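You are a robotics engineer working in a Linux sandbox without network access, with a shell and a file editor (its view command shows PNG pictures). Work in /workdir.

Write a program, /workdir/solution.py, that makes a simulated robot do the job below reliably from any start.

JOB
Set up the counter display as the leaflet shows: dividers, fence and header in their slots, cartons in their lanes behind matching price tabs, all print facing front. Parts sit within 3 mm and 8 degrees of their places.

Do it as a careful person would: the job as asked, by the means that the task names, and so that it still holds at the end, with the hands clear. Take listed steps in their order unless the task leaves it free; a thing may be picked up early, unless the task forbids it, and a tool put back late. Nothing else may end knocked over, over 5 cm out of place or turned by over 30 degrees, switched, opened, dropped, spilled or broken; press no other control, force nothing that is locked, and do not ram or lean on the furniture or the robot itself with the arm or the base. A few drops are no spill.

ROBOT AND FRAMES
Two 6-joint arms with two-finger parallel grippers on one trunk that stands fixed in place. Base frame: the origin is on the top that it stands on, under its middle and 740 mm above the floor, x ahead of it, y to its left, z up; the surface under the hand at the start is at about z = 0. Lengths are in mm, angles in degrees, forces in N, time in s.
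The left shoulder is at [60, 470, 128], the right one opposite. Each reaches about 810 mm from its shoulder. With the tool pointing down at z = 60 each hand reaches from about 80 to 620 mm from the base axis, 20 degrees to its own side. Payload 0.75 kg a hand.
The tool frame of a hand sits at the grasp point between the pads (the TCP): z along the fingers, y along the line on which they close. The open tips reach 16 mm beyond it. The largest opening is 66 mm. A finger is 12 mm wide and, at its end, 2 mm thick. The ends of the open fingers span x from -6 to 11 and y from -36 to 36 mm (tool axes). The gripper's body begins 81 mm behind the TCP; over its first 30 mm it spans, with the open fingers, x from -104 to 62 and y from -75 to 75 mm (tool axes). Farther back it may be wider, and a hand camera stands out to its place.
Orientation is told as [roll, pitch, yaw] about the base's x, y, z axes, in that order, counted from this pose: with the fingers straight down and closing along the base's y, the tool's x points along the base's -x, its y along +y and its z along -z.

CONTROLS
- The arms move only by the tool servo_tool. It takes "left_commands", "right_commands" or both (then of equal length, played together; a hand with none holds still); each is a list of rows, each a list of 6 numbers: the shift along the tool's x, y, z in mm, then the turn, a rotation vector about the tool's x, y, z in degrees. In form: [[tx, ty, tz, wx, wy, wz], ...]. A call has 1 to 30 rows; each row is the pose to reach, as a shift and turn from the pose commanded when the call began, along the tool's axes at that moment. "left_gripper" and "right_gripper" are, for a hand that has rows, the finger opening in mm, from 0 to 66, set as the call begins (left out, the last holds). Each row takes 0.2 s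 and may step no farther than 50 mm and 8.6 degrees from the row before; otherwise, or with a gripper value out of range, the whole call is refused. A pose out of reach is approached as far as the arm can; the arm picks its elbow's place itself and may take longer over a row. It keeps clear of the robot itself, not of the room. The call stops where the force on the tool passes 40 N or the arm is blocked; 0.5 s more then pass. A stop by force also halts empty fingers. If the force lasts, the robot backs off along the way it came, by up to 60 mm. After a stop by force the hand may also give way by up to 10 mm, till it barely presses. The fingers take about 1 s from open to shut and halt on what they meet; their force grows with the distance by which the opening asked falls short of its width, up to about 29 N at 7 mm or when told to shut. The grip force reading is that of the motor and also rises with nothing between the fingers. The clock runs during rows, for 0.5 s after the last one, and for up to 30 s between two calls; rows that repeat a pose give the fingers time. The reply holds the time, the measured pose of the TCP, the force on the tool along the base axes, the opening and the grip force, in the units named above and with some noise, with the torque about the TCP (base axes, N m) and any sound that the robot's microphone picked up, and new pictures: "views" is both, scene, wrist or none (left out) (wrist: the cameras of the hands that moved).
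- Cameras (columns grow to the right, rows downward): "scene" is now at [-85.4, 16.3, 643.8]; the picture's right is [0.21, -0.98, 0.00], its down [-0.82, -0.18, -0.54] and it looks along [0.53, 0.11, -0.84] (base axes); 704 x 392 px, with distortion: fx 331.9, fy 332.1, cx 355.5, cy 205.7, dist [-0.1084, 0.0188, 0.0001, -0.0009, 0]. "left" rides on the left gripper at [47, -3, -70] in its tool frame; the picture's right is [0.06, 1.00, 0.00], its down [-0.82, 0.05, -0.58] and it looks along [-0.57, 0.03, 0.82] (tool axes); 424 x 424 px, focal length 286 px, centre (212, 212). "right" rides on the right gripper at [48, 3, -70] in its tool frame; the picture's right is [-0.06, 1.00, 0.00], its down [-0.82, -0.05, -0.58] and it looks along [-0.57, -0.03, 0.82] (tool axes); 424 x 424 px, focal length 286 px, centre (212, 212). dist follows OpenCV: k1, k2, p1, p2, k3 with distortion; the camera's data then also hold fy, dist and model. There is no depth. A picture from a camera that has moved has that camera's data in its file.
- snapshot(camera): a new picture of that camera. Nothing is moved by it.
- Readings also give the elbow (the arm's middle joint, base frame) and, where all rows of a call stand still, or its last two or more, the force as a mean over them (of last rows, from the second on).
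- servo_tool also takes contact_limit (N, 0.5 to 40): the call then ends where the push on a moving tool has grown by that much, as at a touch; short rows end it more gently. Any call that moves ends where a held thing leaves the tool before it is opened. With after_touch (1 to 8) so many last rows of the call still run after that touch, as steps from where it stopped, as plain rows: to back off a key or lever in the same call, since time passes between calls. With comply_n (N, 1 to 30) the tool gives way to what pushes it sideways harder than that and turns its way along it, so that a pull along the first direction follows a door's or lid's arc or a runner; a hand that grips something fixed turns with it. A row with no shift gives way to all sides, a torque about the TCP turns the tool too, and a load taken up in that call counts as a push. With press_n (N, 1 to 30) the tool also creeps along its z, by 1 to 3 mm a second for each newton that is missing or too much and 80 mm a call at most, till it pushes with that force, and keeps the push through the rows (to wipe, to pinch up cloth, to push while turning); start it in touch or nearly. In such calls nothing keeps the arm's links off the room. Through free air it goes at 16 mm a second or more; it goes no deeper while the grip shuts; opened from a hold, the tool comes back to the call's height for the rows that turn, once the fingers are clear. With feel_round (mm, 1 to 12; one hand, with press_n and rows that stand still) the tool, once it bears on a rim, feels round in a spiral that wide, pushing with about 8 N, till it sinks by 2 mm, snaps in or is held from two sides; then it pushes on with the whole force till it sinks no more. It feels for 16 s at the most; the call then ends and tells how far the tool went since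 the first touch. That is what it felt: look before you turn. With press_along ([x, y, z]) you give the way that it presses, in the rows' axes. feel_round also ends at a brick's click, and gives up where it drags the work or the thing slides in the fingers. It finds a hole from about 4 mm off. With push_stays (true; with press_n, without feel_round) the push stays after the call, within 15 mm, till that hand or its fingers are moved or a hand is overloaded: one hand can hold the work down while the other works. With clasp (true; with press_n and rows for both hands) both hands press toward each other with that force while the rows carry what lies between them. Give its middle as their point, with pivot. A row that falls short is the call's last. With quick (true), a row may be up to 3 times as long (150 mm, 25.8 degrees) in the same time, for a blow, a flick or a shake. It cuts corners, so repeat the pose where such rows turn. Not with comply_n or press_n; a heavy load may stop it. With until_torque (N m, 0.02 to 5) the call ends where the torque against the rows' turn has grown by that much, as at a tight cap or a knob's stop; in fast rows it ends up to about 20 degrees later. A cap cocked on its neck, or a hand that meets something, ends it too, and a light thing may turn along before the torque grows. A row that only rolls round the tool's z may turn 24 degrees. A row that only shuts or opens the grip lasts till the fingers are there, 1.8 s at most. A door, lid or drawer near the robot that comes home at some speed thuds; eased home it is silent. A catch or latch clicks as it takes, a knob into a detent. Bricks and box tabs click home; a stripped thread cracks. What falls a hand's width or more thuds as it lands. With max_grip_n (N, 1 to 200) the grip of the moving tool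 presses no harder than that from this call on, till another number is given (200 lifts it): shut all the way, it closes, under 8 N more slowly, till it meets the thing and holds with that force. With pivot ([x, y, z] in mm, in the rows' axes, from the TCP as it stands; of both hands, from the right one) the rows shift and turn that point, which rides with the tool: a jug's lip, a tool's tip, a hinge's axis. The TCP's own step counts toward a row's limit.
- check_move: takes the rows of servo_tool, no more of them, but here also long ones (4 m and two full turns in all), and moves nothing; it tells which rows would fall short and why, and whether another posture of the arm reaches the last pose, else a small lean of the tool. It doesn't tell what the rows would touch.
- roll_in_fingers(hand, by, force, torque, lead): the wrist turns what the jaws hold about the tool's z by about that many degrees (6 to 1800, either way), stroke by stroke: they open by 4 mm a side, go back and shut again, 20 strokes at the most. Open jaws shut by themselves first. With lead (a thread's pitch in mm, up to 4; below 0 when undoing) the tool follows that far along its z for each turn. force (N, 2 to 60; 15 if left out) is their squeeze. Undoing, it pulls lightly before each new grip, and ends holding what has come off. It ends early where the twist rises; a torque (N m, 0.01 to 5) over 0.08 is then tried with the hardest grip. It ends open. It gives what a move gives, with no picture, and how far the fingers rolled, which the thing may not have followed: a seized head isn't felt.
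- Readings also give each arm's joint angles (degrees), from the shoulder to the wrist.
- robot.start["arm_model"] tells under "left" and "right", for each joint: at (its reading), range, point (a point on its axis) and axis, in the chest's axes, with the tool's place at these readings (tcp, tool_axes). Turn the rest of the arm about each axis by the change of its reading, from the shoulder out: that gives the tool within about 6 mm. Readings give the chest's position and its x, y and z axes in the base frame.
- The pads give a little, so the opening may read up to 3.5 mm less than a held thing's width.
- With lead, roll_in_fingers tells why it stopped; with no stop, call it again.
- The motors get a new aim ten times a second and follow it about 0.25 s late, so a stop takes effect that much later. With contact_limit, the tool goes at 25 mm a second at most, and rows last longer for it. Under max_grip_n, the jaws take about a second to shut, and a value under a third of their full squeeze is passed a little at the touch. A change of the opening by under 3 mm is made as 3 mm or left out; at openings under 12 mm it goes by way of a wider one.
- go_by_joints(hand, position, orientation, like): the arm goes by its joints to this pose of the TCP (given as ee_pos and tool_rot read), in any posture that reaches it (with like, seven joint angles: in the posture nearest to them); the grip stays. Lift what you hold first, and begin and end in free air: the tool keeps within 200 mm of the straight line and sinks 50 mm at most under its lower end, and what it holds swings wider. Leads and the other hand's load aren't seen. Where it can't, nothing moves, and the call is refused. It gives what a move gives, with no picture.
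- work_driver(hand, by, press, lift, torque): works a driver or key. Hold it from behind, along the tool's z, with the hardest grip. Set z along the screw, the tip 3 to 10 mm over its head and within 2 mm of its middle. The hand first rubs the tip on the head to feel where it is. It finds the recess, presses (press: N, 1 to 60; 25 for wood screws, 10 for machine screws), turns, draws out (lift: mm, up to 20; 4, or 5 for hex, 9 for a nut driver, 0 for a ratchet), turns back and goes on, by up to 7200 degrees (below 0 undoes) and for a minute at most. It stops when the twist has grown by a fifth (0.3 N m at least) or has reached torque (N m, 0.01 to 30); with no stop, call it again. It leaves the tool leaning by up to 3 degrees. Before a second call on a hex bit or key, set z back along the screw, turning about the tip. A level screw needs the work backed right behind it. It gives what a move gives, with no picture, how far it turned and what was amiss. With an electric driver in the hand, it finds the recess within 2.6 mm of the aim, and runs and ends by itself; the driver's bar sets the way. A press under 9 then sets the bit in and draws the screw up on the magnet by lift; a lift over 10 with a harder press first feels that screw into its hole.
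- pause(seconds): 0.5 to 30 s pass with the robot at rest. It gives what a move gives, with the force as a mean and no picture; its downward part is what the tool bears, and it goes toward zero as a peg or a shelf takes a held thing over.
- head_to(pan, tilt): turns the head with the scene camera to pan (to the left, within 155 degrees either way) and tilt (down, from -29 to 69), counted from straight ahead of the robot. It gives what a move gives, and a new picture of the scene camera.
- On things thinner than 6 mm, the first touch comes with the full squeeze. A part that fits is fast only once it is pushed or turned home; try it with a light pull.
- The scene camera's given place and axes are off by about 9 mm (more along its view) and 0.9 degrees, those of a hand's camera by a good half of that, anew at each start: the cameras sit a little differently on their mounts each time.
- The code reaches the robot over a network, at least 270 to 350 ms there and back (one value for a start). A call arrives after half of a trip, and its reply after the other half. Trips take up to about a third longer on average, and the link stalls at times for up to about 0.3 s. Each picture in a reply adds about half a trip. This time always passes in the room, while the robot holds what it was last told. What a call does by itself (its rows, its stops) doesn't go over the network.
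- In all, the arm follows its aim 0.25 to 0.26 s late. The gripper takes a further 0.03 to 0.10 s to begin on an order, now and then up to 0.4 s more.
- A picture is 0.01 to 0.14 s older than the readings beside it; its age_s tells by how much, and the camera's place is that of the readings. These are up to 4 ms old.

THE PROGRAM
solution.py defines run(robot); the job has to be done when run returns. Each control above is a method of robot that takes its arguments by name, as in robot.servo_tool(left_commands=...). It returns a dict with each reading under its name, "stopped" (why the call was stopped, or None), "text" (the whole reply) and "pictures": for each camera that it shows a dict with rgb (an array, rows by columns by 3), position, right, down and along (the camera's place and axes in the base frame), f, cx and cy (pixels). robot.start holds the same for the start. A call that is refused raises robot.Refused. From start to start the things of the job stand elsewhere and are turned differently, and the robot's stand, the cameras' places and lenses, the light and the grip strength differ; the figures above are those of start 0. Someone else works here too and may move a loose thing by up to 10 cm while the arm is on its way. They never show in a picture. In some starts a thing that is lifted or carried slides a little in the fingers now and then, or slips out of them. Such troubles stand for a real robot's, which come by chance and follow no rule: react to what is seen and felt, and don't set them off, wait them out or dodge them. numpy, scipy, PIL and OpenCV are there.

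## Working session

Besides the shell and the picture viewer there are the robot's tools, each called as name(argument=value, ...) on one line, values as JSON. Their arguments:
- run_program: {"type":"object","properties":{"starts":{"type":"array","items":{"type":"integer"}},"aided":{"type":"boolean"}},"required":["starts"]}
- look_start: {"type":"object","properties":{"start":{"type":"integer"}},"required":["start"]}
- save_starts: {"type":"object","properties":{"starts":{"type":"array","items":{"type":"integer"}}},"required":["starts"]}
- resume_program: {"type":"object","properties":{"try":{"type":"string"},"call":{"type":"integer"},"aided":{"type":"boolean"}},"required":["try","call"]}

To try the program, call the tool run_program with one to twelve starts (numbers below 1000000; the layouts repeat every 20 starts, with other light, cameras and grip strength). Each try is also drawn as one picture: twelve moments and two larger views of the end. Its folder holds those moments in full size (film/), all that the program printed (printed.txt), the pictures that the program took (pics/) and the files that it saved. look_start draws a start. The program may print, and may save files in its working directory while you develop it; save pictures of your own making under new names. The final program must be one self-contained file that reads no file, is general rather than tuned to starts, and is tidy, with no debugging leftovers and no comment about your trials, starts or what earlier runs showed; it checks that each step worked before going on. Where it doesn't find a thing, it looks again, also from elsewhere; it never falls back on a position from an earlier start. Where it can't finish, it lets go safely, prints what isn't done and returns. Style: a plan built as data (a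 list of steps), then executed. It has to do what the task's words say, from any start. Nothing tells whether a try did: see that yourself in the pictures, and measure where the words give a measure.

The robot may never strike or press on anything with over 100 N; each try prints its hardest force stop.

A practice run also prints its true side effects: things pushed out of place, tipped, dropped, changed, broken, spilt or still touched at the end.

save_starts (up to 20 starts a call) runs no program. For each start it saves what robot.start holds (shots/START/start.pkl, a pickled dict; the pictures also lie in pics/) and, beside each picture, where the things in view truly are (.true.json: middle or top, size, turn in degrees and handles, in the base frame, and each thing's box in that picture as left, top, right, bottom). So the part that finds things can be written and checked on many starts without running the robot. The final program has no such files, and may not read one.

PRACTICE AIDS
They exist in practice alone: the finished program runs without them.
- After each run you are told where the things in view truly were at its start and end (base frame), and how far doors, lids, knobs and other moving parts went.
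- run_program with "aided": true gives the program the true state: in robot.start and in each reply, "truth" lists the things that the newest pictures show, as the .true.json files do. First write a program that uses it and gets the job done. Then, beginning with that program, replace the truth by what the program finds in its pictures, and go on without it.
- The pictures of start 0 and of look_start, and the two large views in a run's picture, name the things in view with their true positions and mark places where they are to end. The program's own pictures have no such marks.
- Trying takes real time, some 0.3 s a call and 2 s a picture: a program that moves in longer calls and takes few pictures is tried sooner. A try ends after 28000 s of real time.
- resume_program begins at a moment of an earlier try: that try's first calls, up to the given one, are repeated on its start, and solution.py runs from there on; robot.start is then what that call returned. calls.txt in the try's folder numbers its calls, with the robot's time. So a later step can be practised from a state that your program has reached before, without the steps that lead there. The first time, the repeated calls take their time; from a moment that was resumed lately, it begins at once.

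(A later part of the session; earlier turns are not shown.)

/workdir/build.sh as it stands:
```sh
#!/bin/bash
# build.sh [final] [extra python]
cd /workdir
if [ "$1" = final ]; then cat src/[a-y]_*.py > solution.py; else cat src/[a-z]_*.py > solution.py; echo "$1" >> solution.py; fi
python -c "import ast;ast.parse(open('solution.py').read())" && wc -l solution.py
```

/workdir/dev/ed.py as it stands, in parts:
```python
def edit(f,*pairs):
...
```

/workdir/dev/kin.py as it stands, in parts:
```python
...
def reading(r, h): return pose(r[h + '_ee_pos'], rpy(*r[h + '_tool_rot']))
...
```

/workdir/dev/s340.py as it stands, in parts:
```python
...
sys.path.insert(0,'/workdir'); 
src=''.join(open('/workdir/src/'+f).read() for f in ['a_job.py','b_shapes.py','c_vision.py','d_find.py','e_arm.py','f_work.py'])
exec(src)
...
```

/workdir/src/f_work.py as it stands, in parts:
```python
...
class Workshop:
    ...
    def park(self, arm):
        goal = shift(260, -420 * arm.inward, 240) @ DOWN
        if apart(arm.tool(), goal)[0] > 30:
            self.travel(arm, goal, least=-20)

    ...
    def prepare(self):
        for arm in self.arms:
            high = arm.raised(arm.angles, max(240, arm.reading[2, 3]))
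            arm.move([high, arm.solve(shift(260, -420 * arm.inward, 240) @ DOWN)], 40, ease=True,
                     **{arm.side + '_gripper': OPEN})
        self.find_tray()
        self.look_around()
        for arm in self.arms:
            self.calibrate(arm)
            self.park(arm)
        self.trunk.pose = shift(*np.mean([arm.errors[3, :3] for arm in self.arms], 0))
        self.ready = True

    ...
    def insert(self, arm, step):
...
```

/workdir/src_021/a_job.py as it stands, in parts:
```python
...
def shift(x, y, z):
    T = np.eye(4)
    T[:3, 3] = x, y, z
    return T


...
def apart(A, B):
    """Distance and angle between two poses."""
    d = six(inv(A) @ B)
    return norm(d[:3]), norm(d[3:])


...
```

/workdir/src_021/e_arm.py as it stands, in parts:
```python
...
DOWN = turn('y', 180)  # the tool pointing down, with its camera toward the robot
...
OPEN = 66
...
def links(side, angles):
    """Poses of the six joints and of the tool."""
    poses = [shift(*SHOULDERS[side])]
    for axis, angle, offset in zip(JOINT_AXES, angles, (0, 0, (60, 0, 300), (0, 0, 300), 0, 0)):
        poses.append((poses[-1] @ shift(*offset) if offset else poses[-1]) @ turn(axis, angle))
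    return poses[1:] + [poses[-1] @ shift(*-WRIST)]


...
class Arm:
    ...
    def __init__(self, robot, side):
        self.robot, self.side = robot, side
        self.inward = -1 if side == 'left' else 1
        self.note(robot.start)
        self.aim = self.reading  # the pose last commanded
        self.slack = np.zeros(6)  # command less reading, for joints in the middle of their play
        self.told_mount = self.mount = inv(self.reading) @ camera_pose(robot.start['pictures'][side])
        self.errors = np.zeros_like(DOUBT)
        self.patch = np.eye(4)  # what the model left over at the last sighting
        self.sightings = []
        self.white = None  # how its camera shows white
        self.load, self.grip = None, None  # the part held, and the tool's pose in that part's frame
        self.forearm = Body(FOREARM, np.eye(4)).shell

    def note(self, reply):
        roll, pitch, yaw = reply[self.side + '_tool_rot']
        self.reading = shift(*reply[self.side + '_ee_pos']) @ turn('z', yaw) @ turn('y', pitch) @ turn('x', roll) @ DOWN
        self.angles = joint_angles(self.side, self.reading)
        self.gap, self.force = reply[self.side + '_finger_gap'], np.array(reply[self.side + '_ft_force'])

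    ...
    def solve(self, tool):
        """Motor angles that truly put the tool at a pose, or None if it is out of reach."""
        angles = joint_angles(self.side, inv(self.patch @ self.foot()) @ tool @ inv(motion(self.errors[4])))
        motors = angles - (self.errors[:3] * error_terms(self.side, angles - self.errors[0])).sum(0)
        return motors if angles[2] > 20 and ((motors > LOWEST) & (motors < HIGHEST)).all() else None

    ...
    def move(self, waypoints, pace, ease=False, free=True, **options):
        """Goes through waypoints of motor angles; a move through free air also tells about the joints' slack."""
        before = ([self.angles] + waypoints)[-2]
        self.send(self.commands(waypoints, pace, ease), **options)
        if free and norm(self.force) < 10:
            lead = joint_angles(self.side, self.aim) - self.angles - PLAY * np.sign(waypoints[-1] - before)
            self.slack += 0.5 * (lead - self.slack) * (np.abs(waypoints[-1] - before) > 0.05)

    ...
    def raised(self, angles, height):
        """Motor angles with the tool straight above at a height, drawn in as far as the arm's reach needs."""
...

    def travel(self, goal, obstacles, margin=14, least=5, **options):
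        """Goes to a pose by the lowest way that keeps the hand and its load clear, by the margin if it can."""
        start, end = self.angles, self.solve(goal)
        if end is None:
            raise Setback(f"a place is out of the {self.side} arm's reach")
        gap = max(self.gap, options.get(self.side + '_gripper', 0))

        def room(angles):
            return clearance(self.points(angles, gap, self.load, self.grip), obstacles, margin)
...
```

```bash
cd /workdir; ./build.sh ""; head -4 runs/024_start340/printed.txt; grep -h calibrated runs/021_*/trace.txt | sed 's/\[\[.*\]\]//' | head -24
```

```text
2062 solution.py
left start [281.2 215.1 306.9   0.6   0.5  -0.1] [49.0, -1.7, 0.0, 76.9, 0.0, 105.7, 48.9]
 still [281.3 215.1 306.8   0.6   0.5  -0.1]
 goal [281.3 215.1 306.8   0.6   0.5  -0.1] [ 49.   -1.8   0.   77.   -0.  105.7  48.9]
time_s: 2.3
[18 44s] calibrated left 7  slack [-0.   -0.49  0.11 -0.3  -0.07  0.08]
[33 80s] calibrated right 7  slack [-0.11  0.02 -0.37  0.46  0.17 -0.13]
[16 37s] calibrated left 6  slack [ 0.04 -0.49  0.22 -0.41 -0.14  0.04]
[31 71s] calibrated right 7  slack [-0.1  -0.09 -0.15  0.17 -0.03 -0.  ]
[18 44s] calibrated left 7  slack [ 0.   -0.65  0.23 -0.28 -0.28  0.  ]
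[33 80s] calibrated right 7  slack [ 0.04  0.   -0.35  0.03  0.23  0.15]
[16 37s] calibrated left 6  slack [ 0.04 -0.39 -0.04 -0.46 -0.06 -0.09]
[31 72s] calibrated right 7  slack [-0.12 -0.19 -0.02  0.44 -0.03 -0.23]
[16 37s] calibrated left 6  slack [-0.01 -0.39 -0.07 -0.31  0.07 -0.06]
[31 71s] calibrated right 7  slack [-0.02 -0.01 -0.29  0.27  0.15 -0.1 ]
[16 38s] calibrated left 6  slack [ 0.03 -0.43 -0.12 -0.7   0.    0.27]
[31 73s] calibrated right 7  slack [-0.14  0.02 -0.33  0.45  0.16 -0.3 ]
[14 36s] calibrated left 5  slack [ 0.06 -0.17 -0.45 -0.36  0.25 -0.06]
[29 70s] calibrated right 7  slack [-0.03 -0.01 -0.21  0.26  0.12 -0.17]
[16 37s] calibrated left 6  slack [-0.02 -0.38  0.03 -0.28 -0.11  0.  ]
[31 71s] calibrated right 7  slack [-0.04 -0.12 -0.16  0.27  0.08  0.  ]
[16 38s] calibrated left 6  slack [ 0.11 -0.46  0.01 -0.63 -0.13  0.14]
[31 73s] calibrated right 7  slack [-0.1   0.03 -0.34  0.41  0.03 -0.37]
[16 36s] calibrated left 6  slack [ 0.02 -0.56  0.22 -0.42 -0.22 -0.04]
[31 72s] calibrated right 7  slack [ 0.03 -0.05 -0.21  0.12  0.03  0.05]
[14 35s] calibrated left 5  slack [ 0.04 -0.9   0.93 -0.26 -0.51 -0.01]
[31 74s] calibrated right 8  slack [-0.01 -0.23 -0.04 -0.09  0.1   0.16]
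[14 36s] calibrated left 5  slack [ 0.01 -0.76  0.48 -0.4  -0.31 -0.03]
[29 72s] calibrated right 7  slack [-0.07  0.03 -0.18  0.28  0.05 -0.22]
```

```bash
cd /workdir/dev; python - <<'E'
from ed import edit
edit('e_arm.py',('''    def travel(self, goal, obstacles''','''    def unfold(self):
        """Rises by the joints, since rows cannot bring back an elbow that has gone past straight."""
        angles = self.raised(self.angles, max(240, self.reading[2, 3]))
        tool, mirrored = links(self.side, angles)[-1], angles * (self.inward, 1, 1, self.inward, 1, self.inward)
        orientation = Rotation.from_matrix((tool @ DOWN)[:3, :3]).as_euler('xyz', degrees=True)
        with suppress(self.robot.Refused):
            reply = self.robot.go_by_joints(hand=self.side, position=tool[:3, 3].tolist(),
                                            orientation=orientation.tolist(), like=np.insert(mirrored, 2, 0).tolist())
            self.note(reply)
            self.aim = self.reading if reply['stopped'] else tool

    def travel(self, goal, obstacles'''))
edit('f_work.py',('''            high = arm.raised(arm.angles, max(240, arm.reading[2, 3]))
            arm.move([high, arm.solve(shift(260, -420 * arm.inward, 240) @ DOWN)], 40, ease=True,
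                     **{arm.side + '_gripper': OPEN})
''','''            arm.unfold()
            arm.move([arm.solve(arm.parking)], 40, ease=True, **{arm.side + '_gripper': OPEN})
'''),('''        goal = shift(260, -420 * arm.inward, 240) @ DOWN
        if apart(arm.tool(), goal)[0] > 30:
            self.travel(arm, goal, least=-20)''','''        if apart(arm.tool(), arm.parking)[0] > 30:
            self.travel(arm, arm.parking, least=-20)'''))
edit('e_arm.py',('''        self.note(robot.start)
''','''        self.parking = shift(260, -420 * self.inward, 240) @ DOWN
        self.note(robot.start)
'''))
E
cat tr; cat drop2_tail.py; grep -n "load_shop" -A28 fits.py | head -60; ./tr 22.353 150 | grep -n "teal" | head -60
```

```text
#!/bin/bash
# tr RUN.START  -> compact trace
r=${1%.*}; s=${1#*.}
grep -v 'calibrat\|  gap ' /workdir/runs/$(printf %03d $r)_start$s/trace.txt | sed 's/  */ /g; s/\[ /[/g; s/ \]/]/g; s/\(\.[0-9]\)[0-9]\([] ]\)/\1\2/g' | cut -c1-${2:-150}
_send0, _dropped = Arm.send, set()
def _send(self, poses, **o):
    part = self.load
    if part and part.thin and part.kind not in _dropped and _sys._getframe(2).f_code.co_name == 'travel' and len(poses) > 6:
        if part.kind is not DIVIDER or _rng.random() < 0.4 or len(_S['shop'].placed) == 3:
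            _dropped.add(part.kind); k = int(_rng.integers(2, 6))
            _send0(self, poses[:k], **o)
            self.load = None; _say('DROP', part.kind.name, part.pose[:3, 3])
            _send0(self, [self.aim, self.aim, poses[k]], **{self.side + '_gripper': 14})
            part.pose = self.tool() @ inv(self.grip)
            raise Slip(part)
    return _send0(self, poses, **o)
Arm.send = _send
TRIES = 8
def _run(robot):
    global _rng
    _rng = np.random.default_rng(int(robot.start['pictures']['scene']['rgb'].sum()))
    shop = Workshop(robot)
    shop.work(PLAN[:4])
    for step in PLAN[4:8] + PLAN[-1:]:
        shop.work([step])
        if any(arm.load for arm in shop.arms): shop.finish()
    shop.finish(); print([PLAN.index(step) for step in shop.placed])
24:def load_shop(r, n):
25-    seen = {}
26-    def build(o):
27-        if isinstance(o, dict) and '_class' in o:
28-            if id(o) not in seen:
29-                cls = globals()[o['_class']]; seen[id(o)] = x = cls.__new__(cls)
30-                x.__dict__.update({k: build(v) for k, v in o.items() if k != '_class'})
31-            return seen[id(o)]
32-        if isinstance(o, tuple) and len(o) == 2 and isinstance(o[0], str) and o[0] == 'Step': return PLAN[o[1]]
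33-        if isinstance(o, tuple) and len(o) == 2 and isinstance(o[0], str) and o[0] == 'Kind': return [k for k in SURVEY_ORDER if k.name == o[1]][0]
34-        if isinstance(o, (list, tuple)): return type(o)(build(x) for x in o)
35-        if isinstance(o, dict): return {build(k): build(v) for k, v in o.items()}
36-        return o
37-    w = build(pickle.load(open(f'{run_dir(r)}/shop{n}.pkl', 'rb'))); w.robot = type('R', (), dict(start=shot(0)[0]))
38-    return w
272:[380 1001s] LEG teal tab ('left', 'final', 14, 'yaw -90 tilt -0') cpu 87
273:[382 1007s] #181 body locate teal tab 0.6 40 moved [0.0 2.4 -0.1 -0.0 -0.4 0.1] at [-105.8 255.5 10.2 -0.0 -0.4 -0.1]
275:[382 1007s] LEG teal tab ('left', 'final', 14, 'yaw -90 tilt -0') cpu 88
276:[384 1014s] #182 body locate teal tab 0.9 51 moved [0.5 2.0 -0.0 -0. -0.1 0.2] at [-105.3 257.6 10.2 -0.1 -0.5 0.0]
277:[386 1017s] #183 body locate teal tab 0.6 49 moved [0.1 -1.2 0.0 -0.0 -0.0 0.0] at [-105.2 256.3 10.2 -0.1 -0.6 0.1]
280:[391 1029s] PICKED teal tab left 1.9 False
281:[392 1031s] DROP teal tab [245.6 249.3 83.0]
282:[393 1032s] SETBACK the teal tab slipped out of the fingers
285:[398 1044s] FORGET teal tab [249.6 233.9 28.2] survey
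286:[413 1094s] #185 body inspect teal tab 0.4 108 moved [-1.1 1.5 3.8 -0.2 1.4 11.6] at [-102.1 215.3 14.2 -0.0 1.4 1.3]
287:[413 1094s] #186 fallen teal tab 0.8 6 [245.2 217.9 28.9] [[1.0, 0.05, -0.0], [0.03, 0.04, 1.0], [0.05, -1.0, 0.0]]
288:[413 1094s] #187 body inspect teal tab 0.5 130 moved [0.1 0.0 0.6 2.2 -1.3 1.1] at [-102.0 211.7 11.4 89.8 1.3 0.5]
290:[413 1094s] INSPECTED teal tab [245.4 217.3 31.] [[1.0, 0.03, 0.0], [0.0, 0.0, 1.0], [0.03, -1.0, 0.0]]
291:[413 1094s] LIFT teal tab left 12 [170. 0. 19.] [3. 17. 0.] [-0. 0. -1.] 0
292:[416 1110s] #188 body locate teal tab 0.5 47 moved [-0.5 -0.1 -0.4 -0.4 0.1 -0.6] at [-102.5 211.5 12.9 89.5 0.5 0.3]
296:[424 1126s] PICKED teal tab left 31.3 False
300:[448 1206s] #190 body inspect teal tab 0.6 143 moved [1.5 0.6 0.3 -0.5 0.1 -0.2] at [-176.1 -6.0 2.0 89.6 1.0 0.9]
302:[448 1206s] INSPECTED teal tab [172.2 -0.7 19.] [[1.0, 0.03, 0.0], [0.0, 0.0, 1.0], [0.03, -1.0, 0.0]]
303:[448 1206s] LIFT teal tab left 12 [170. 0. 19.] [3. 17. -0.] [-0. 0. -1.] 0
304:[450 1211s] #191 body locate teal tab 0.7 65 moved [-0.4 0.1 -0.3 -0.4 0.1 -0.3] at [-176.6 -5.8 1.0 89.5 0.8 0.5]
308:[456 1224s] PICKED teal tab left 31.3 False
312:[480 1302s] #193 body inspect teal tab 0.5 130 moved [0.4 1.1 0.3 0.0 0.6 0.5] at [-176.8 -5.9 2.5 89.7 1.2 2.1]
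314:[480 1302s] INSPECTED teal tab [171.6 -0.6 19.] [[1.0, 0.04, 0.0], [0.0, 0.0, 1.0], [0.04, -1.0, 0.0]]
315:[480 1302s] LIFT teal tab left 12 [170. 0. 19.] [3. 17. -0.] [-0. 0. -1.] 0
316:[482 1306s] #194 body locate teal tab 0.7 63 moved [-0.6 0.0 -0.3 -0.3 -0.1 -0.5] at [-177.4 -5.8 1.0 89.6 1.0 1.4]
320:[490 1322s] PICKED teal tab left 31.3 False
324:[514 1399s] #196 body inspect teal tab 0.5 129 moved [0.6 0.7 0.2 -0.4 0.4 0.2] at [-177.4 -5.5 2.1 89.5 1.8 2.2]
326:[514 1399s] INSPECTED teal tab [170.9 -0.2 19.] [[1.0, 0.05, 0.0], [0.0, 0.0, 1.0], [0.05, -1.0, 0.0]]
327:[514 1399s] LIFT teal tab left 12 [170. 0. 19.] [3. 17. 0.] [-0. 0. -1.] 0
328:[516 1404s] #197 body locate teal tab 0.7 65 moved [-0.5 0.2 -0.4 -0.4 0.0 -0.6] at [-178. -5.3 1. 89.5 1.6 1.6]
332:[521 1417s] PICKED teal tab left 31.3 False
336:[545 1494s] #199 body inspect teal tab 0.5 126 moved [0.6 0.6 0.0 -0.4 0.6 0.0] at [-176.5 -5.7 2.0 89.6 2.7 2.8]
338:[545 1494s] INSPECTED teal tab [171.8 -0.4 19.] [[1.0, 0.07, 0.0], [0.0, 0.0, 1.0], [0.07, -1.0, 0.0]]
339:[545 1494s] LIFT teal tab left 12 [170. 0. 19.] [3. 17. 0.] [-0. 0. -1.] 0
340:[547 1499s] #200 body locate teal tab 0.7 68 moved [-0.2 0.0 -0.2 -0.3 0.1 -0.5] at [-176.8 -5.7 1.1 89.6 2.4 2.2]
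344:[554 1514s] PICKED teal tab left 31.3 False
348:[578 1592s] #202 body inspect teal tab 0.6 124 moved [-0.0 0.4 0.8 -0.7 0.0 -0.2] at [-178.7 -5.9 1.8 89.2 3.0 2.5]
350:[578 1592s] INSPECTED teal tab [169.6 -0.6 19.] [[1.0, 0.07, 0.0], [0.0, 0.0, 1.0], [0.07, -1.0, 0.0]]
351:[578 1592s] LIFT teal tab left 12 [170. 0. 19.] [3. 17. 0.] [0. 0. -1.] 0
352:[581 1603s] #203 body locate teal tab 0.7 71 moved [-0.0 0.9 -0.3 -0.3 0.1 -0.0] at [-178.8 -5.0 1.1 89.6 2.9 2.6]
356:[586 1616s] PICKED teal tab left 31.3 False
360:[610 1693s] #205 body inspect teal tab 0.6 136 moved [0.9 0.4 0.2 -0.3 0.7 -0.9] at [-177.7 -5.5 1.8 89.5 4.1 2.7]
362:[610 1693s] INSPECTED teal tab [170.7 -0.2 19.] [[1.0, 0.08, 0.0], [0.0, 0.0, 1.0], [0.08, -1.0, 0.0]]
363:[610 1693s] LIFT teal tab left 12 [170. 0. 19.] [3. 17. 0.] [-0. 0. -1.] 0
364:[612 1698s] #206 body locate teal tab 0.7 64 moved [-0.3 0.2 -0.3 -0.2 0.8 -0.5] at [-178.0 -5.3 1.0 89.6 3.5 2.3]
368:[619 1712s] PICKED teal tab left 31.3 False
```

```bash
cd /workdir/dev; for s in 347 349 355; do echo == $s; grep -n "REPLY.*force\|LIFT fence\|PICKED fence\|INSPECTED fence" -A0 ../runs/022_start$s/trace.txt | cut -c1-230 | head -12; done; n=$(grep -n "LIFT fence" ../runs/022_start349/trace.txt | head -1 | cut -d: -f1); sed -n "$n,$((n+22))p" ../runs/022_start349/trace.txt | cut -c1-170
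```

```text
== 347
224:[268 698s] PICKED fence right 1.9 False
--
236:[290 765s] INSPECTED fence [ 240.57 -291.35   20.65] [[0.39, -0.0, -0.92], [-0.01, 1.0, -0.0], [0.92, 0.01, 0.39]]
237:[290 765s] LIFT fence right 29 [170.     0.     8.74] [-9.2   2.97  3.89] [-0.39 -0.   -0.92] 0
--
241:[296 783s] REPLY {'stopped': 'stopped in row 1 (right hand): the force on the tool passed its limit at 45 N (the readings are from after the stop); the commanded pose is now the measured one', 'stopped in row 1 (right hand)': 
--
252:[316 847s] INSPECTED fence [ 239.91 -291.36   20.33] [[0.38, -0.0, -0.92], [0.0, 1.0, -0.0], [0.92, -0.0, 0.38]]
253:[316 847s] LIFT fence right 31 [170.    0.    8.4] [-9.3  42.19  3.88] [-0.38 -0.   -0.92] 1
--
257:[322 867s] REPLY {'stopped': 'stopped in row 1 (right hand): the force on the tool passed its limit at 41 N (the readings are from after the stop); the commanded pose is now the measured one', 'stopped in row 1 (right hand)': 
--
== 349
226:[277 731s] PICKED fence right 2.0 False
--
240:[302 801s] INSPECTED fence [ 171.19 -230.99   21.32] [[0.41, -0.0, -0.91], [-0.0, 1.0, -0.0], [0.91, 0.0, 0.41]]
241:[302 801s] LIFT fence right 26 [430.   -40.    20.97] [-8.74  2.98  3.95] [-0.41 -0.   -0.91] 0
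--
244:[307 820s] REPLY {'stopped': 'stopped in row 7 (right hand): the force on the tool passed its limit at 45 N (the readings are from after the stop); the commanded pose is now the measured one', 'stopped in row 7 (right hand)': 
--
257:[329 886s] INSPECTED fence [ 170.16 -230.9    20.99] [[0.4, -0.0, -0.92], [-0.0, 1.0, -0.0], [0.92, 0.0, 0.4]]
258:[329 886s] LIFT fence right 30 [430.  -40.   20.8] [-9.01 42.18  3.92] [-0.4  -0.   -0.92] 1
--
264:[336 912s] PICKED fence right 32.8 False
--
== 355
176:[199 456s] PICKED fence right 1.9 False
--
188:[221 522s] INSPECTED fence [ 206.98 -304.26   20.96] [[0.43, -0.0, -0.9], [-0.0, 1.0, -0.0], [0.9, 0.0, 0.43]]
189:[221 522s] LIFT fence right 29 [140.    0.    9.3] [-8.37  2.98  3.98] [-0.43 -0.   -0.9 ] 0
--
193:[228 541s] REPLY {'stopped': 'stopped in row 1 (right hand): the force on the tool passed its limit at 49 N (the readings are from after the stop); the commanded pose is now the measured one', 'stopped in row 1 (right hand)': 
--
204:[248 604s] INSPECTED fence [ 206.13 -304.26   20.43] [[0.43, -0.0, -0.91], [0.0, 1.0, -0.0], [0.91, -0.0, 0.43]]
205:[248 604s] LIFT fence right 32 [140.     0.     9.04] [-8.46 42.2   3.97] [-0.43 -0.   -0.91] 1
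--
209:[254 625s] REPLY {'stopped': 'stopped in row 1 (right hand): the force on the tool passed its limit at 40 N (the readings are from after the stop); the commanded pose is now the measured one', 'stopped in row 1 (right hand)': 
--
[302 801s] LIFT fence right 26 [430.   -40.    20.97] [-8.74  2.98  3.95] [-0.41 -0.   -0.91] 0
[304 813s]   #137 body locate fence 0.89 246 moved [-0.24  1.76 -0.85 -0.02 -1.61  0.07] at [-117.26 -240.86    2.84   -0.18   64.06   -0.04]
[306 817s]   settle right [-0.3  -0.24  0.11 -0.18  0.11  0.13]
[307 820s] REPLY {'stopped': 'stopped in row 7 (right hand): the force on the tool passed its limit at 45 N (the readings are from after the stop); the commanded pose is 
[307 820s] SETBACK the right arm stopped: stopped in row 7 (right hand): the force on the tool passed its limit at 45 N (the readings are from after the stop); the comman
[308 821s]   gap left (38.9,) 38.6 0.1
[309 823s]   glide left [-0.08  1.38 -3.29 -0.21 -0.18  0.11] F [-2.2  1.1 -2.1]
[310 825s]   gap right (56.9,) 56.6 0.1
[311 827s]   glide right [ 0.08 -0.91 -2.75 -0.46  0.18  0.11] F [-0.3 -0.6 -2.3]
[314 834s]   #138 body tray_in tray 0.84 410 moved [ 0.29  0.53  0.   -0.    0.   -0.09] at [288.24  12.47  17.6   -0.     0.     0.06]
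[314 834s] FORGET fence [ 171.31 -229.23   20.44] survey
[314 834s]   #139 body add fence 0.28 29 moved [-0.38 -1.27  0.   -0.    0.   -0.54] at [-113.51 -243.33   12.4    -0.      0.     -0.69]
[329 886s]   #140 body inspect fence 0.19 188 moved [ 8.7  -2.38  4.04 -0.32 -0.67  0.43] at [-104.84 -245.82   16.44   -0.33   -0.67   -0.25]
[329 886s]   #141 fallen fence 0.93 6 [ 170.31 -232.35   20.83] [[0.36, 0.01, -0.93], [-0.01, 1.0, 0.0], [0.93, 0.01, 0.36]]
[329 886s]   #142 body inspect fence 0.71 850 moved [-0.2   1.45 -0.07  0.34 -2.13 -0.46] at [-118.42 -242.53    3.39   -0.08   66.5    -0.15]
[329 886s]   faces [[0.4, -0.0, -0.92], [-0.0, 1.0, -0.0], [0.92, 0.0, 0.4]]
[329 886s] INSPECTED fence [ 170.16 -230.9    20.99] [[0.4, -0.0, -0.92], [-0.0, 1.0, -0.0], [0.92, 0.0, 0.4]]
[329 886s] LIFT fence right 30 [430.  -40.   20.8] [-9.01 42.18  3.92] [-0.4  -0.   -0.92] 1
[331 898s]   #143 body locate fence 0.84 206 moved [-0.47  1.98 -1.14 -0.28 -1.4   0.21] at [-118.4  -240.55    2.16   -0.44   65.1    -0.27]
[333 903s]   settle right [ 0.06  0.12  1.07 -0.13 -0.16  0.01]
[334 905s]   glide right [-0.06  0.43  6.27  0.17 -0.27  0.5 ] F [-2.7 -9.  25.5]
[335 909s]   gap right (0, 12) 32.8 10.5
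[336 912s]   glide right [ 0.25  0.25  0.03  0.43 -0.22 -0.2 ] F [-0.4  0.2 -2.1]
```

```bash
cd /workdir/runs; grep -h -B2 -A1 "gap .* (0, 12)" 022_*/trace.txt | grep -v "^--" | awk '{printf "%s | ", $0; if (NR%4==0) print ""}' | sed 's/  */ /g' | python3 -c "
import sys,re
for l in sys.stdin:
    p=l.split('|')
    n=lambda s:[float(x) for x in re.findall(r'-?\d+\.?\d*',s.split(']',1)[1])]
    try: print('settle z',n(p[0])[2],'press z',n(p[1])[2],'F',n(p[1])[-1],p[2].split(')')[1])
    except Exception as e: print(l[:100])
" | head -70 | paste - -; grep -h -B3 "REPLY.*force" 022_start3{47,55}/trace.txt | cut -c1-130 | head -16
```

```text
settle z 1.45 press z 0.45 F 1.7  37.4 9.8 	settle z 1.24 press z 0.66 F 2.4  36.7 10.7 
settle z -0.45 press z -1.65 F 2.3  32.0 10.7 	settle z 0.05 press z 0.72 F 1.5  31.6 11.9 
settle z -1.32 press z 0.26 F 1.2  31.2 11.9 	settle z 0.99 press z -1.14 F -0.1  31.2 10.4 
settle z 0.51 press z -0.29 F 1.3  31.2 11.0 	settle z 0.58 press z 0.38 F 1.1  31.2 11.4 
settle z 0.09 press z 4.25 F 18.1  37.4 11.4 	settle z -0.68 press z 0.41 F 1.2  34.2 10.4 
settle z -0.15 press z -0.26 F 1.7  31.3 11.0 	settle z -1.98 press z 2.84 F 0.5  31.3 10.7 
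settle z -1.32 press z 0.79 F 1.6  31.3 11.2 	settle z 0.41 press z 0.0 F 1.6  31.3 10.5 
settle z -0.5 press z 1.2 F 1.6  31.3 11.2 	settle z -0.65 press z -0.26 F 1.8  31.3 11.4 
settle z 0.58 press z 0.53 F 9.2  37.6 11.8 	settle z 1.46 press z 4.28 F 11.5  2.2 17.8 
settle z 1.25 press z 3.85 F 15.1  35.4 10.2 	settle z -0.06 press z 3.73 F 16.2  35.4 10.2 
settle z -1.26 press z 4.1 F 16.3  20.5 5.1 	settle z 1.08 press z 4.29 F 18.1  4.8 10.2 
settle z 0.1 press z 5.53 F 35.8  34.9 9.3 	settle z 0.33 press z 0.26 F 7.1  37.4 9.7 
settle z -0.87 press z 3.98 F 12.2  37.4 9.4 	settle z 0.78 press z 3.68 F 15.8  37.8 9.7 
settle z 0.4 press z 3.81 F 18.9  32.4 9.5 	settle z -1.05 press z 4.25 F 1.5  35.5 9.6 
settle z 1.07 press z 6.27 F 25.5  32.8 10.5 	settle z -0.77 press z 4.13 F 9.9  35.5 9.5 
settle z -0.55 press z -0.47 F 1.7  37.4 10.1 	settle z -0.72 press z 3.65 F 17.1  37.4 9.9 
settle z -0.01 press z -0.92 F 1.4  37.4 10.0 	settle z -0.53 press z 3.86 F 10.0  37.4 10.0 
settle z -0.35 press z 0.19 F 1.8  37.4 9.5 	settle z 0.03 press z 3.93 F 18.9  45.2 9.5 
settle z 1.86 press z 3.95 F 21.8  42.1 9.6 	settle z 0.74 press z 3.64 F 19.2  42.1 10.0 
settle z -0.04 press z 3.66 F 20.9  39.8 8.7 	settle z 0.47 press z 2.6 F 8.9  35.2 11.3 
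settle z -0.57 press z 1.21 F 12.0  35.5 10.3 	settle z 0.09 press z -0.95 F 1.6  31.3 11.7 
settle z -1.36 press z -1.81 F 0.8  31.3 11.1 	settle z -0.51 press z 2.58 F 0.8  31.3 11.6 
settle z 0.86 press z 0.12 F 2.1  31.3 11.8 	settle z -1.47 press z 1.51 F 1.6  31.3 11.3 
settle z 1.27 press z -0.67 F 1.9  31.3 11.2 	settle z -0.72 press z 0.76 F 1.0  31.3 11.6 
settle z 0.53 press z 1.66 F 13.6  37.4 10.6 	settle z 1.25 press z 3.33 F 15.6  37.4 11.4 
settle z -0.18 press z 4.94 F 26.7  35.4 10.5 	settle z -0.59 press z 0.35 F 4.1  37.9 11.6 
settle z 0.06 press z 4.68 F 20.0  42.2 11.6 	settle z -0.34 press z 5.16 F 16.8  43.2 11.4 
settle z -0.96 press z 4.52 F 16.5  43.0 11.5 	settle z 0.28 press z 3.8 F 14.0  31.5 10.4 
settle z 0.86 press z 4.36 F 11.1  37.6 10.4 	settle z 2.76 press z 0.35 F 14.3  38.1 9.9 
settle z -0.43 press z 0.34 F 2.5  35.4 9.5 	settle z 0.63 press z -0.61 F 0.6  32.8 9.9 
settle z -0.7 press z 2.99 F 2.0  31.5 10.0 	settle z 0.84 press z -0.29 F 1.2  31.5 9.7 
settle z -0.99 press z 2.46 F 1.3  31.5 10.2 	settle z -1.35 press z 0.01 F 1.0  31.5 9.8 
settle z 0.39 press z 0.18 F 1.5  31.5 9.8 	settle z -0.78 press z -0.69 F 1.2  31.5 9.9 
settle z 0.89 press z -0.42 F 4.7  35.5 10.5 	settle z 0.53 press z 0.33 F 1.0  37.4 9.8 
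settle z -0.61 press z 3.06 F 13.8  37.4 10.1 	settle z -0.06 press z 2.87 F 17.7  37.4 10.5 
[292 775s]   #136 body locate fence 0.78 224 moved [-0.39  1.76 -1.29 -0.19 -1.13  0.13] at [-119.16 -253.57    1.7    -0.61   65.
[294 780s]   settle right [-0.13 -0.19 -0.75 -0.3   0.15  0.06]
[295 782s]   glide right [ 0.05 -0.07  5.14 -0.2   0.05  0.16] F [-6.8 -8.7 34.2]
[296 783s] REPLY {'stopped': 'stopped in row 1 (right hand): the force on the tool passed its limit at 45 N (the readings are from
--
[318 857s]   #142 body locate fence 0.65 163 moved [-0.43 -2.32 -0.75  1.66 -0.91 -1.19] at [-120.06 -257.67    1.87    2.     66.
[320 862s]   settle right [-0.41 -0.36 -1.18 -0.44  0.21  0.16]
[321 864s]   glide right [ 0.05 -0.47  3.48 -0.04  0.01  0.45] F [-4.2 -7.  29.4]
[322 867s] REPLY {'stopped': 'stopped in row 1 (right hand): the force on the tool passed its limit at 41 N (the readings are from
--
[342 931s] LIFT fence right 18 True [-17.  65.   0.] [-0.  0. -1.] 2
[345 943s]   #148 body locate fence 0.97 148 moved [ 0.23  0.04  0.25 -0.33 -0.08 -0.18] at [-124.09 -255.36    1.93   -0.13   69.
[349 950s]   settle right [ 0.68  0.53  1.46  0.36 -0.08 -0.04]
[350 953s] REPLY {'stopped': 'stopped in row 8 (right hand): the force on the tool passed its limit at 41 N (the readings are from
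--
[370 1018s] LIFT fence right 18 True [-17.  51.   0.] [-0.  0. -1.] 3
```

```bash
cd /workdir/runs; for d in 0{08,09,10,11,12,13,14,15,16,17,18,19,20,21}_start*; do [ -f $d/trace.txt ] || continue; grep -q DROP $d/trace.txt && continue; awk -v d=$d '/PLACED/{n++} /SETBACK.*slipped/{printf "%s step%d %s %s; ", d, n, $5,$6}' $d/trace.txt; done | fold -w 200; echo; ls -d 0{08,09,10,11,12,13,14,15,16,17,18,19,20,21}_start* | wc -l
```

```text
014_start100 step8 tea light; 014_start132 step4 fence slipped; 014_start132 step8 tea light; 014_start133 step16 header slipped; 015_start143 step2 divider slipped; 015_start144 step8 tea light; 015_
start144 step8 tea light; 015_start145 step10 tea light; 015_start149 step8 tea light; 015_start149 step8 tea light; 016_start164 step7 orange tab; 016_start166 step6 teal tab; 016_start167 step12 peg
 carton; 016_start173 step10 tea light; 018_start200 step8 tea light; 018_start213 step3 divider slipped; 018_start214 step9 tea light; 018_start218 step10 tea light; 020_start260 step5 purple tab; 02
0_start265 step11 peg carton; 020_start269 step13 peg carton; 021_start326 step10 tea light; 021_start329 step11 peg carton; 
106
```

```bash
cd /workdir; cat src/b_shapes.py
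```

```text
# -------------------------------------------------------------------------------------------------------- shapes

COLOURS = {  # of faces that look up, where white is 200
    'table': (148, 141, 133), 'mat': (62, 72, 91), 'wood': (170, 138, 98), 'white': (200, 200, 200),
    'grey': (95, 98, 104), 'black': (48, 48, 48), 'red': (195, 72, 68), 'yellow': (235, 195, 52),
    'green': (55, 115, 78), 'orange': (228, 130, 70), 'purple': (122, 92, 163), 'teal': (60, 138, 143),
}
MAT, FLOOR = 12.0, 17.6  # heights of the mat on the board and of the tray's floor


class Body:
    """Boxes (x0, x1, y0, y1, z0, z1, colour) at a pose."""
    thin = False

    def __init__(self, boxes, pose):
        self.pose = pose
        spans = np.array([box[:6] for box in boxes], float).reshape(-1, 3, 2)
        self.low, self.high = spans.min(2), spans.max(2)
        self.colours = np.array([COLOURS[box[6]] for box in boxes], float)

    @cached_property
    def rims(self):
        """Points along the boxes' edges: place, step along, the two faces' normals, box, way to a corner, length."""
        rows = []
        for box, (low, high) in enumerate(zip(self.low, self.high)):
            for a, su, sv in itertools.product(range(3), (-1, 1), (-1, 1)):
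                u, v, length = (a + 1) % 3, (a + 2) % 3, high[a] - low[a]
                n = int(np.clip(length, 1, 300))
                along = (np.arange(n) + 0.5) * length / n
                row = np.zeros((n, 15))
                row[:, [u, v]] = (high if su > 0 else low)[u], (high if sv > 0 else low)[v]
                row[:, [3 + a, 6 + u, 9 + v, 12, 14]] = length / n, su, sv, box, length
                row[:, a], row[:, 13] = low[a] + along, np.minimum(along, along[::-1])
                rows.append(row)
        return np.vstack(rows)

    @cached_property
    def shell(self):
        """Points all over the boxes' faces, closer on small boxes."""
        points = []
        for low, high in zip(self.low, self.high):
            counts = np.ceil((high - low) / np.clip(np.median(high - low) / 3, 5, 16)).astype(int) + 1
            cells = np.indices(counts).reshape(3, -1).T / (counts - 1)
            points.append(low + cells[((cells == 0) | (cells == 1)).any(1)] * (high - low))
        return np.vstack(points)

    def distance(self, points, limit):
        """How near the points come, up to a limit."""
        points = apply(inv(self.pose), points)
        near = ((points > self.low.min(0) - limit) & (points < self.high.max(0) + limit)).all(1)
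        if not near.any():
            return limit
        beyond = np.maximum(self.low - points[near, None], points[near, None] - self.high)
        return min(limit, (norm(beyond.clip(0), axis=2) + beyond.max(2).clip(None, 0)).min())

    def cast(self, origin, rays):
        """For each ray: the depth at which it meets the body, the box, and the z of that face's normal."""
        origin, rays = apply(inv(self.pose), origin), rays @ self.pose[:3, :3]
        slopes = (1 / np.where(np.abs(rays) < 1e-9, 1e-9, rays)).astype(np.float32).T[:, :, None]
        a, b = (slopes * (side - origin).astype(np.float32).T[:, None] for side in (self.low, self.high))
        enter = np.minimum(a, b)
        depth = enter.max(0)
        depth[(depth > np.maximum(a, b).min(0)) | (depth < 0)] = np.inf
        ray, box = np.arange(len(rays)), depth.argmin(1)
        axis = enter[:, ray, box].argmax(0)
        grazing = np.abs(rays[ray, axis]) < 0.08 * norm(rays, axis=1)  # such a face mirrors what lies behind it
        return np.where(grazing, np.inf, depth[ray, box]), box, -np.sign(rays[ray, axis]) * self.pose[2, axis]


class Part(Body):
    """One of the things to be placed."""

    def __init__(self, kind, pose):
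        x, y, z = self.half = np.array(kind.size) / 2
        boxes = [(-x, x, -y, y, -z, z, kind.colour)]
        if kind is HEADER:
            boxes.append((-x - 0.05, -x, -y, y, z - 42, z, 'green'))
        super().__init__(boxes, pose)
        self.kind = kind
        self.thin = x < 3
        self.corners = self.half * list(itertools.product((-1, 1), repeat=3))
        self.rack = None
        self.prints = None  # a carton's top, once it was seen from close by
        self.faced = kind in (DIVIDER, FENCE)  # whether it is known which side is the front
        self.doubted = False  # whether it may have toppled
        self.marks = {DIVIDER: (), FENCE: (), HEADER: HEADER_MARKS}.get(kind, TAB_MARKS if self.thin else CARTON_MARKS)

    def height(self):
        """From its lowest corner up to its middle."""
        return np.abs(self.pose[2, :3]) @ self.half


# What is printed on a part, as boxes in parts of its half size, and how much of each box the print covers.
# A carton has a band, a name and a label on the front, a bar code on the back and a name on the top.
CARTON_MARKS = ((-1, -1, -1, 1, 0.68, 1, 1.0), (-1, -1, -0.4, 0.4, -0.15, 0.55, 0.4),
                (-1, -1, -0.75, 0.75, -0.65, -0.25, 1.0), (1, 1, -0.78, 0.78, -0.8, -0.25, 1.0),
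                (-0.65, 0.65, -0.4, 0.4, 1, 1, 0.4))
TAB_MARKS = ((-1, -1, -0.8, 0.8, -0.06, 0.56, 0.6),)
HEADER_MARKS = ((-1, -1, -1, 1, 0.4, 1, 1.0),)
FACE = np.c_[np.ones(13 * 13), grid((0.9, 0.148), (0.9, 0.148))]  # spots all over the back, in the same measure


def tray_boxes():
    boxes = [(-112.3, 91.9, -107.9, 107.9, -3, 0, 'white')]
    slots = (np.arange(12) - 5.5) * 15
    for side in (-1, 1):
        boxes.append((side * 72.3, side * 75.2, -92, 92, 0, COMB, 'grey'))
        boxes += [(side * 61.25, side * 72.3, a, b, 0, COMB, 'grey')
                  for a, b in zip([-92, *slots + 1.87], [*slots - 1.87, 92])]
    posts = [(-81.25, 0, 98.8, FENCE_POST), (82.3, 0, 98.8, HEADER_POST)]
    posts += [(-103.3, y, 19.65, CLIP) for y in (-52.5, 0, 52.5)]
    for (x, y, end, height), side in itertools.product(posts, (-1, 1)):
        boxes.append((x - 4.7, x + 4.7, y + side * end, y + side * (end + 3.7), 0, height, 'grey'))
        boxes += [(x + jaw * 2, x + jaw * 4.7, y + side * (end - 5.85), y + side * end, 0, height, 'grey')
                  for jaw in (-1, 1)]
    return boxes


def rack_boxes(part):
    """The wooden blocks between which a thin part stands at first, in its own frame."""
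    end, foot = part.half[1] - 2, -part.half[2]
    return [(jaw * 2, jaw * 7.5, side * max(end - 24, 0), side * end, foot, foot + 10, 'wood')
            for jaw in (-1, 1) for side in (-1, 1)]


def hand_boxes(gap):
    """A hand in its tool frame."""
    finger = [(-4, 10, 3, 6, 16), (-10, 12, 7, -8, 6), (-14, 13, 11, -20, -8), (-18, 14, 14, -30, -20),
              (-30, 22, 28, -81, -30)]
    boxes = [(x0, x1, side * gap / 2, side * (gap / 2 + thick), z0, z1, 'black')
             for x0, x1, thick, z0, z1 in finger for side in (-1, 1)]
    return boxes + [(-45, 62, -75, 75, -111, -81, 'black'), (-130, 30, -30, 30, -150, -90, 'black'),
                    (-45, 45, -45, 45, -235, -150, 'black'), (30, 64, -20, 20, -81, -60, 'black')]


# In the tray's frame: the board, the table, and the room kept free for the leaflet that leans behind the board.
BOARD = (-144.4, 173.2, -388.7, 386.4)
BOARD_BOXES = [(*BOARD, MAT - FLOOR - 1, MAT - FLOOR, 'mat'), (*BOARD, -FLOOR, MAT - FLOOR - 1, 'wood')]
TABLE_BOXES = [(-900, 900, -1200, 1200, -60, -FLOOR, 'table')]
LEAFLET_BOXES = [(BOARD[1] + 20 + 0.55 * z, 600, -260, 340, z - FLOOR, z + 50 - FLOOR, 'table')
                 for z in range(0, 300, 50)]
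```

```bash
cd /workdir/dev; ./tr 14.133 170 | grep -n "header" | head -30; cat ../runs/014_start133/printed.txt | tail -8
```

```text
3:[4 9s] #3 body add header 0.6 100 moved [4.7 -1.9 0. 0. 0. -2.3] at [144.9 -284.7 64.4 0. 0. 0.6]
410:[537 1120s] LEG header ('right', 'final', 13, 'yaw 90 tilt -38') cpu 81
411:[539 1124s] #249 body locate header 0.4 174 moved [4.4 -0.7 0.2 0.0 1.9 -0.7] at [149.2 -285.7 64.6 0.0 1.9 -0.1]
413:[539 1124s] LEG header ('right', 'final', 13, 'yaw 90 tilt -38') cpu 82
414:[541 1132s] #250 body locate header 0.4 153 moved [0.3 -5.1 0.1 -0.5 0.5 0.2] at [149.6 -290.8 64.8 -0.5 2.4 0.0]
415:[543 1135s] #251 body locate header 0.3 123 moved [-0.6 0. 0.0 -0.0 -0.1 -0.1] at [149. -290.8 64.9 -0.5 2.3 -0.0]
420:[553 1155s] #254 body measure header 0.2 125 moved [-3.3 0.3 4.7 0.0 0.3 -0.0] at [82.6 5.6 116.4 -0.5 -0.5 0.1]
421:[553 1155s] #255 body measure header 0.3 154 moved [0.3 1.5 11.4 -0.2 0.1 -0.4] at [81.4 7.1 108.8 -0.2 -0.5 0.7]
426:[558 1167s] #258 body measure header 0.1 36 moved [-7.5 0.1 5.7 1.1 1.0 -0.0] at [85.6 9.2 103.8 -0.7 -0.6 -1.2]
427:[558 1167s] #259 body measure header 0.3 133 moved [0.7 1.5 10.1 -0.1 -5.9 -0.9] at [83.7 12.9 95.9 6.2 -0.2 0.2]
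428:[559 1172s] SETBACK the header slipped out of the fingers
430:[563 1184s] LEG header ('left', 'final', 12, 'yaw -90 tilt -38') cpu 87
431:[565 1190s] #261 body locate header 0.3 112 moved [9.5 -2.6 -0.0 -0.0 -1.0 4.0] at [92.9 12.1 80.4 6.5 -1.3 4.1]
432:[565 1190s] FORGET header [446.5 30.4 98.0] locate
433:[565 1190s] SETBACK the header is not where it was
435:[568 1197s] #263 body add header 0.3 52 moved [0.4 -0.1 0. 0. 0. -1.1] at [108.3 6.5 64.4 0. 0. -13.2]
436:[568 1197s] LEG header ('right', 'final', 14, 'yaw 90 tilt -38') cpu 88
437:[568 1197s] SETBACK no view of the header
439:[570 1200s] LEG header ('right', 'final', 14, 'yaw 90 tilt -38') cpu 88
440:[570 1200s] SETBACK no view of the header
442:[572 1202s] LEG header ('right', 'final', 14, 'yaw 90 tilt -38') cpu 89
443:[572 1202s] SETBACK no view of the header
445:[574 1204s] LEG header ('right', 'final', 14, 'yaw 90 tilt -38') cpu 89
446:[574 1204s] SETBACK no view of the header
448:[576 1207s] LEG header ('right', 'final', 14, 'yaw 90 tilt -38') cpu 90
449:[576 1207s] SETBACK no view of the header
451:[577 1207s] LEG header ('right', 'final', 14, 'yaw 90 tilt -38') cpu 90
452:[577 1207s] SETBACK no view of the header
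454:[578 1207s] LEG header ('right', 'final', 14, 'yaw 90 tilt -38') cpu 91
455:[578 1207s] SETBACK no view of the header
no view of the header; trying again
no view of the header; trying again
no view of the header; trying again
no view of the header; trying again
no view of the header; trying again
no view of the header; trying again
Not done: the header at x = 82.3, y = 0 in the tray.
cpu 92 real 1195
```

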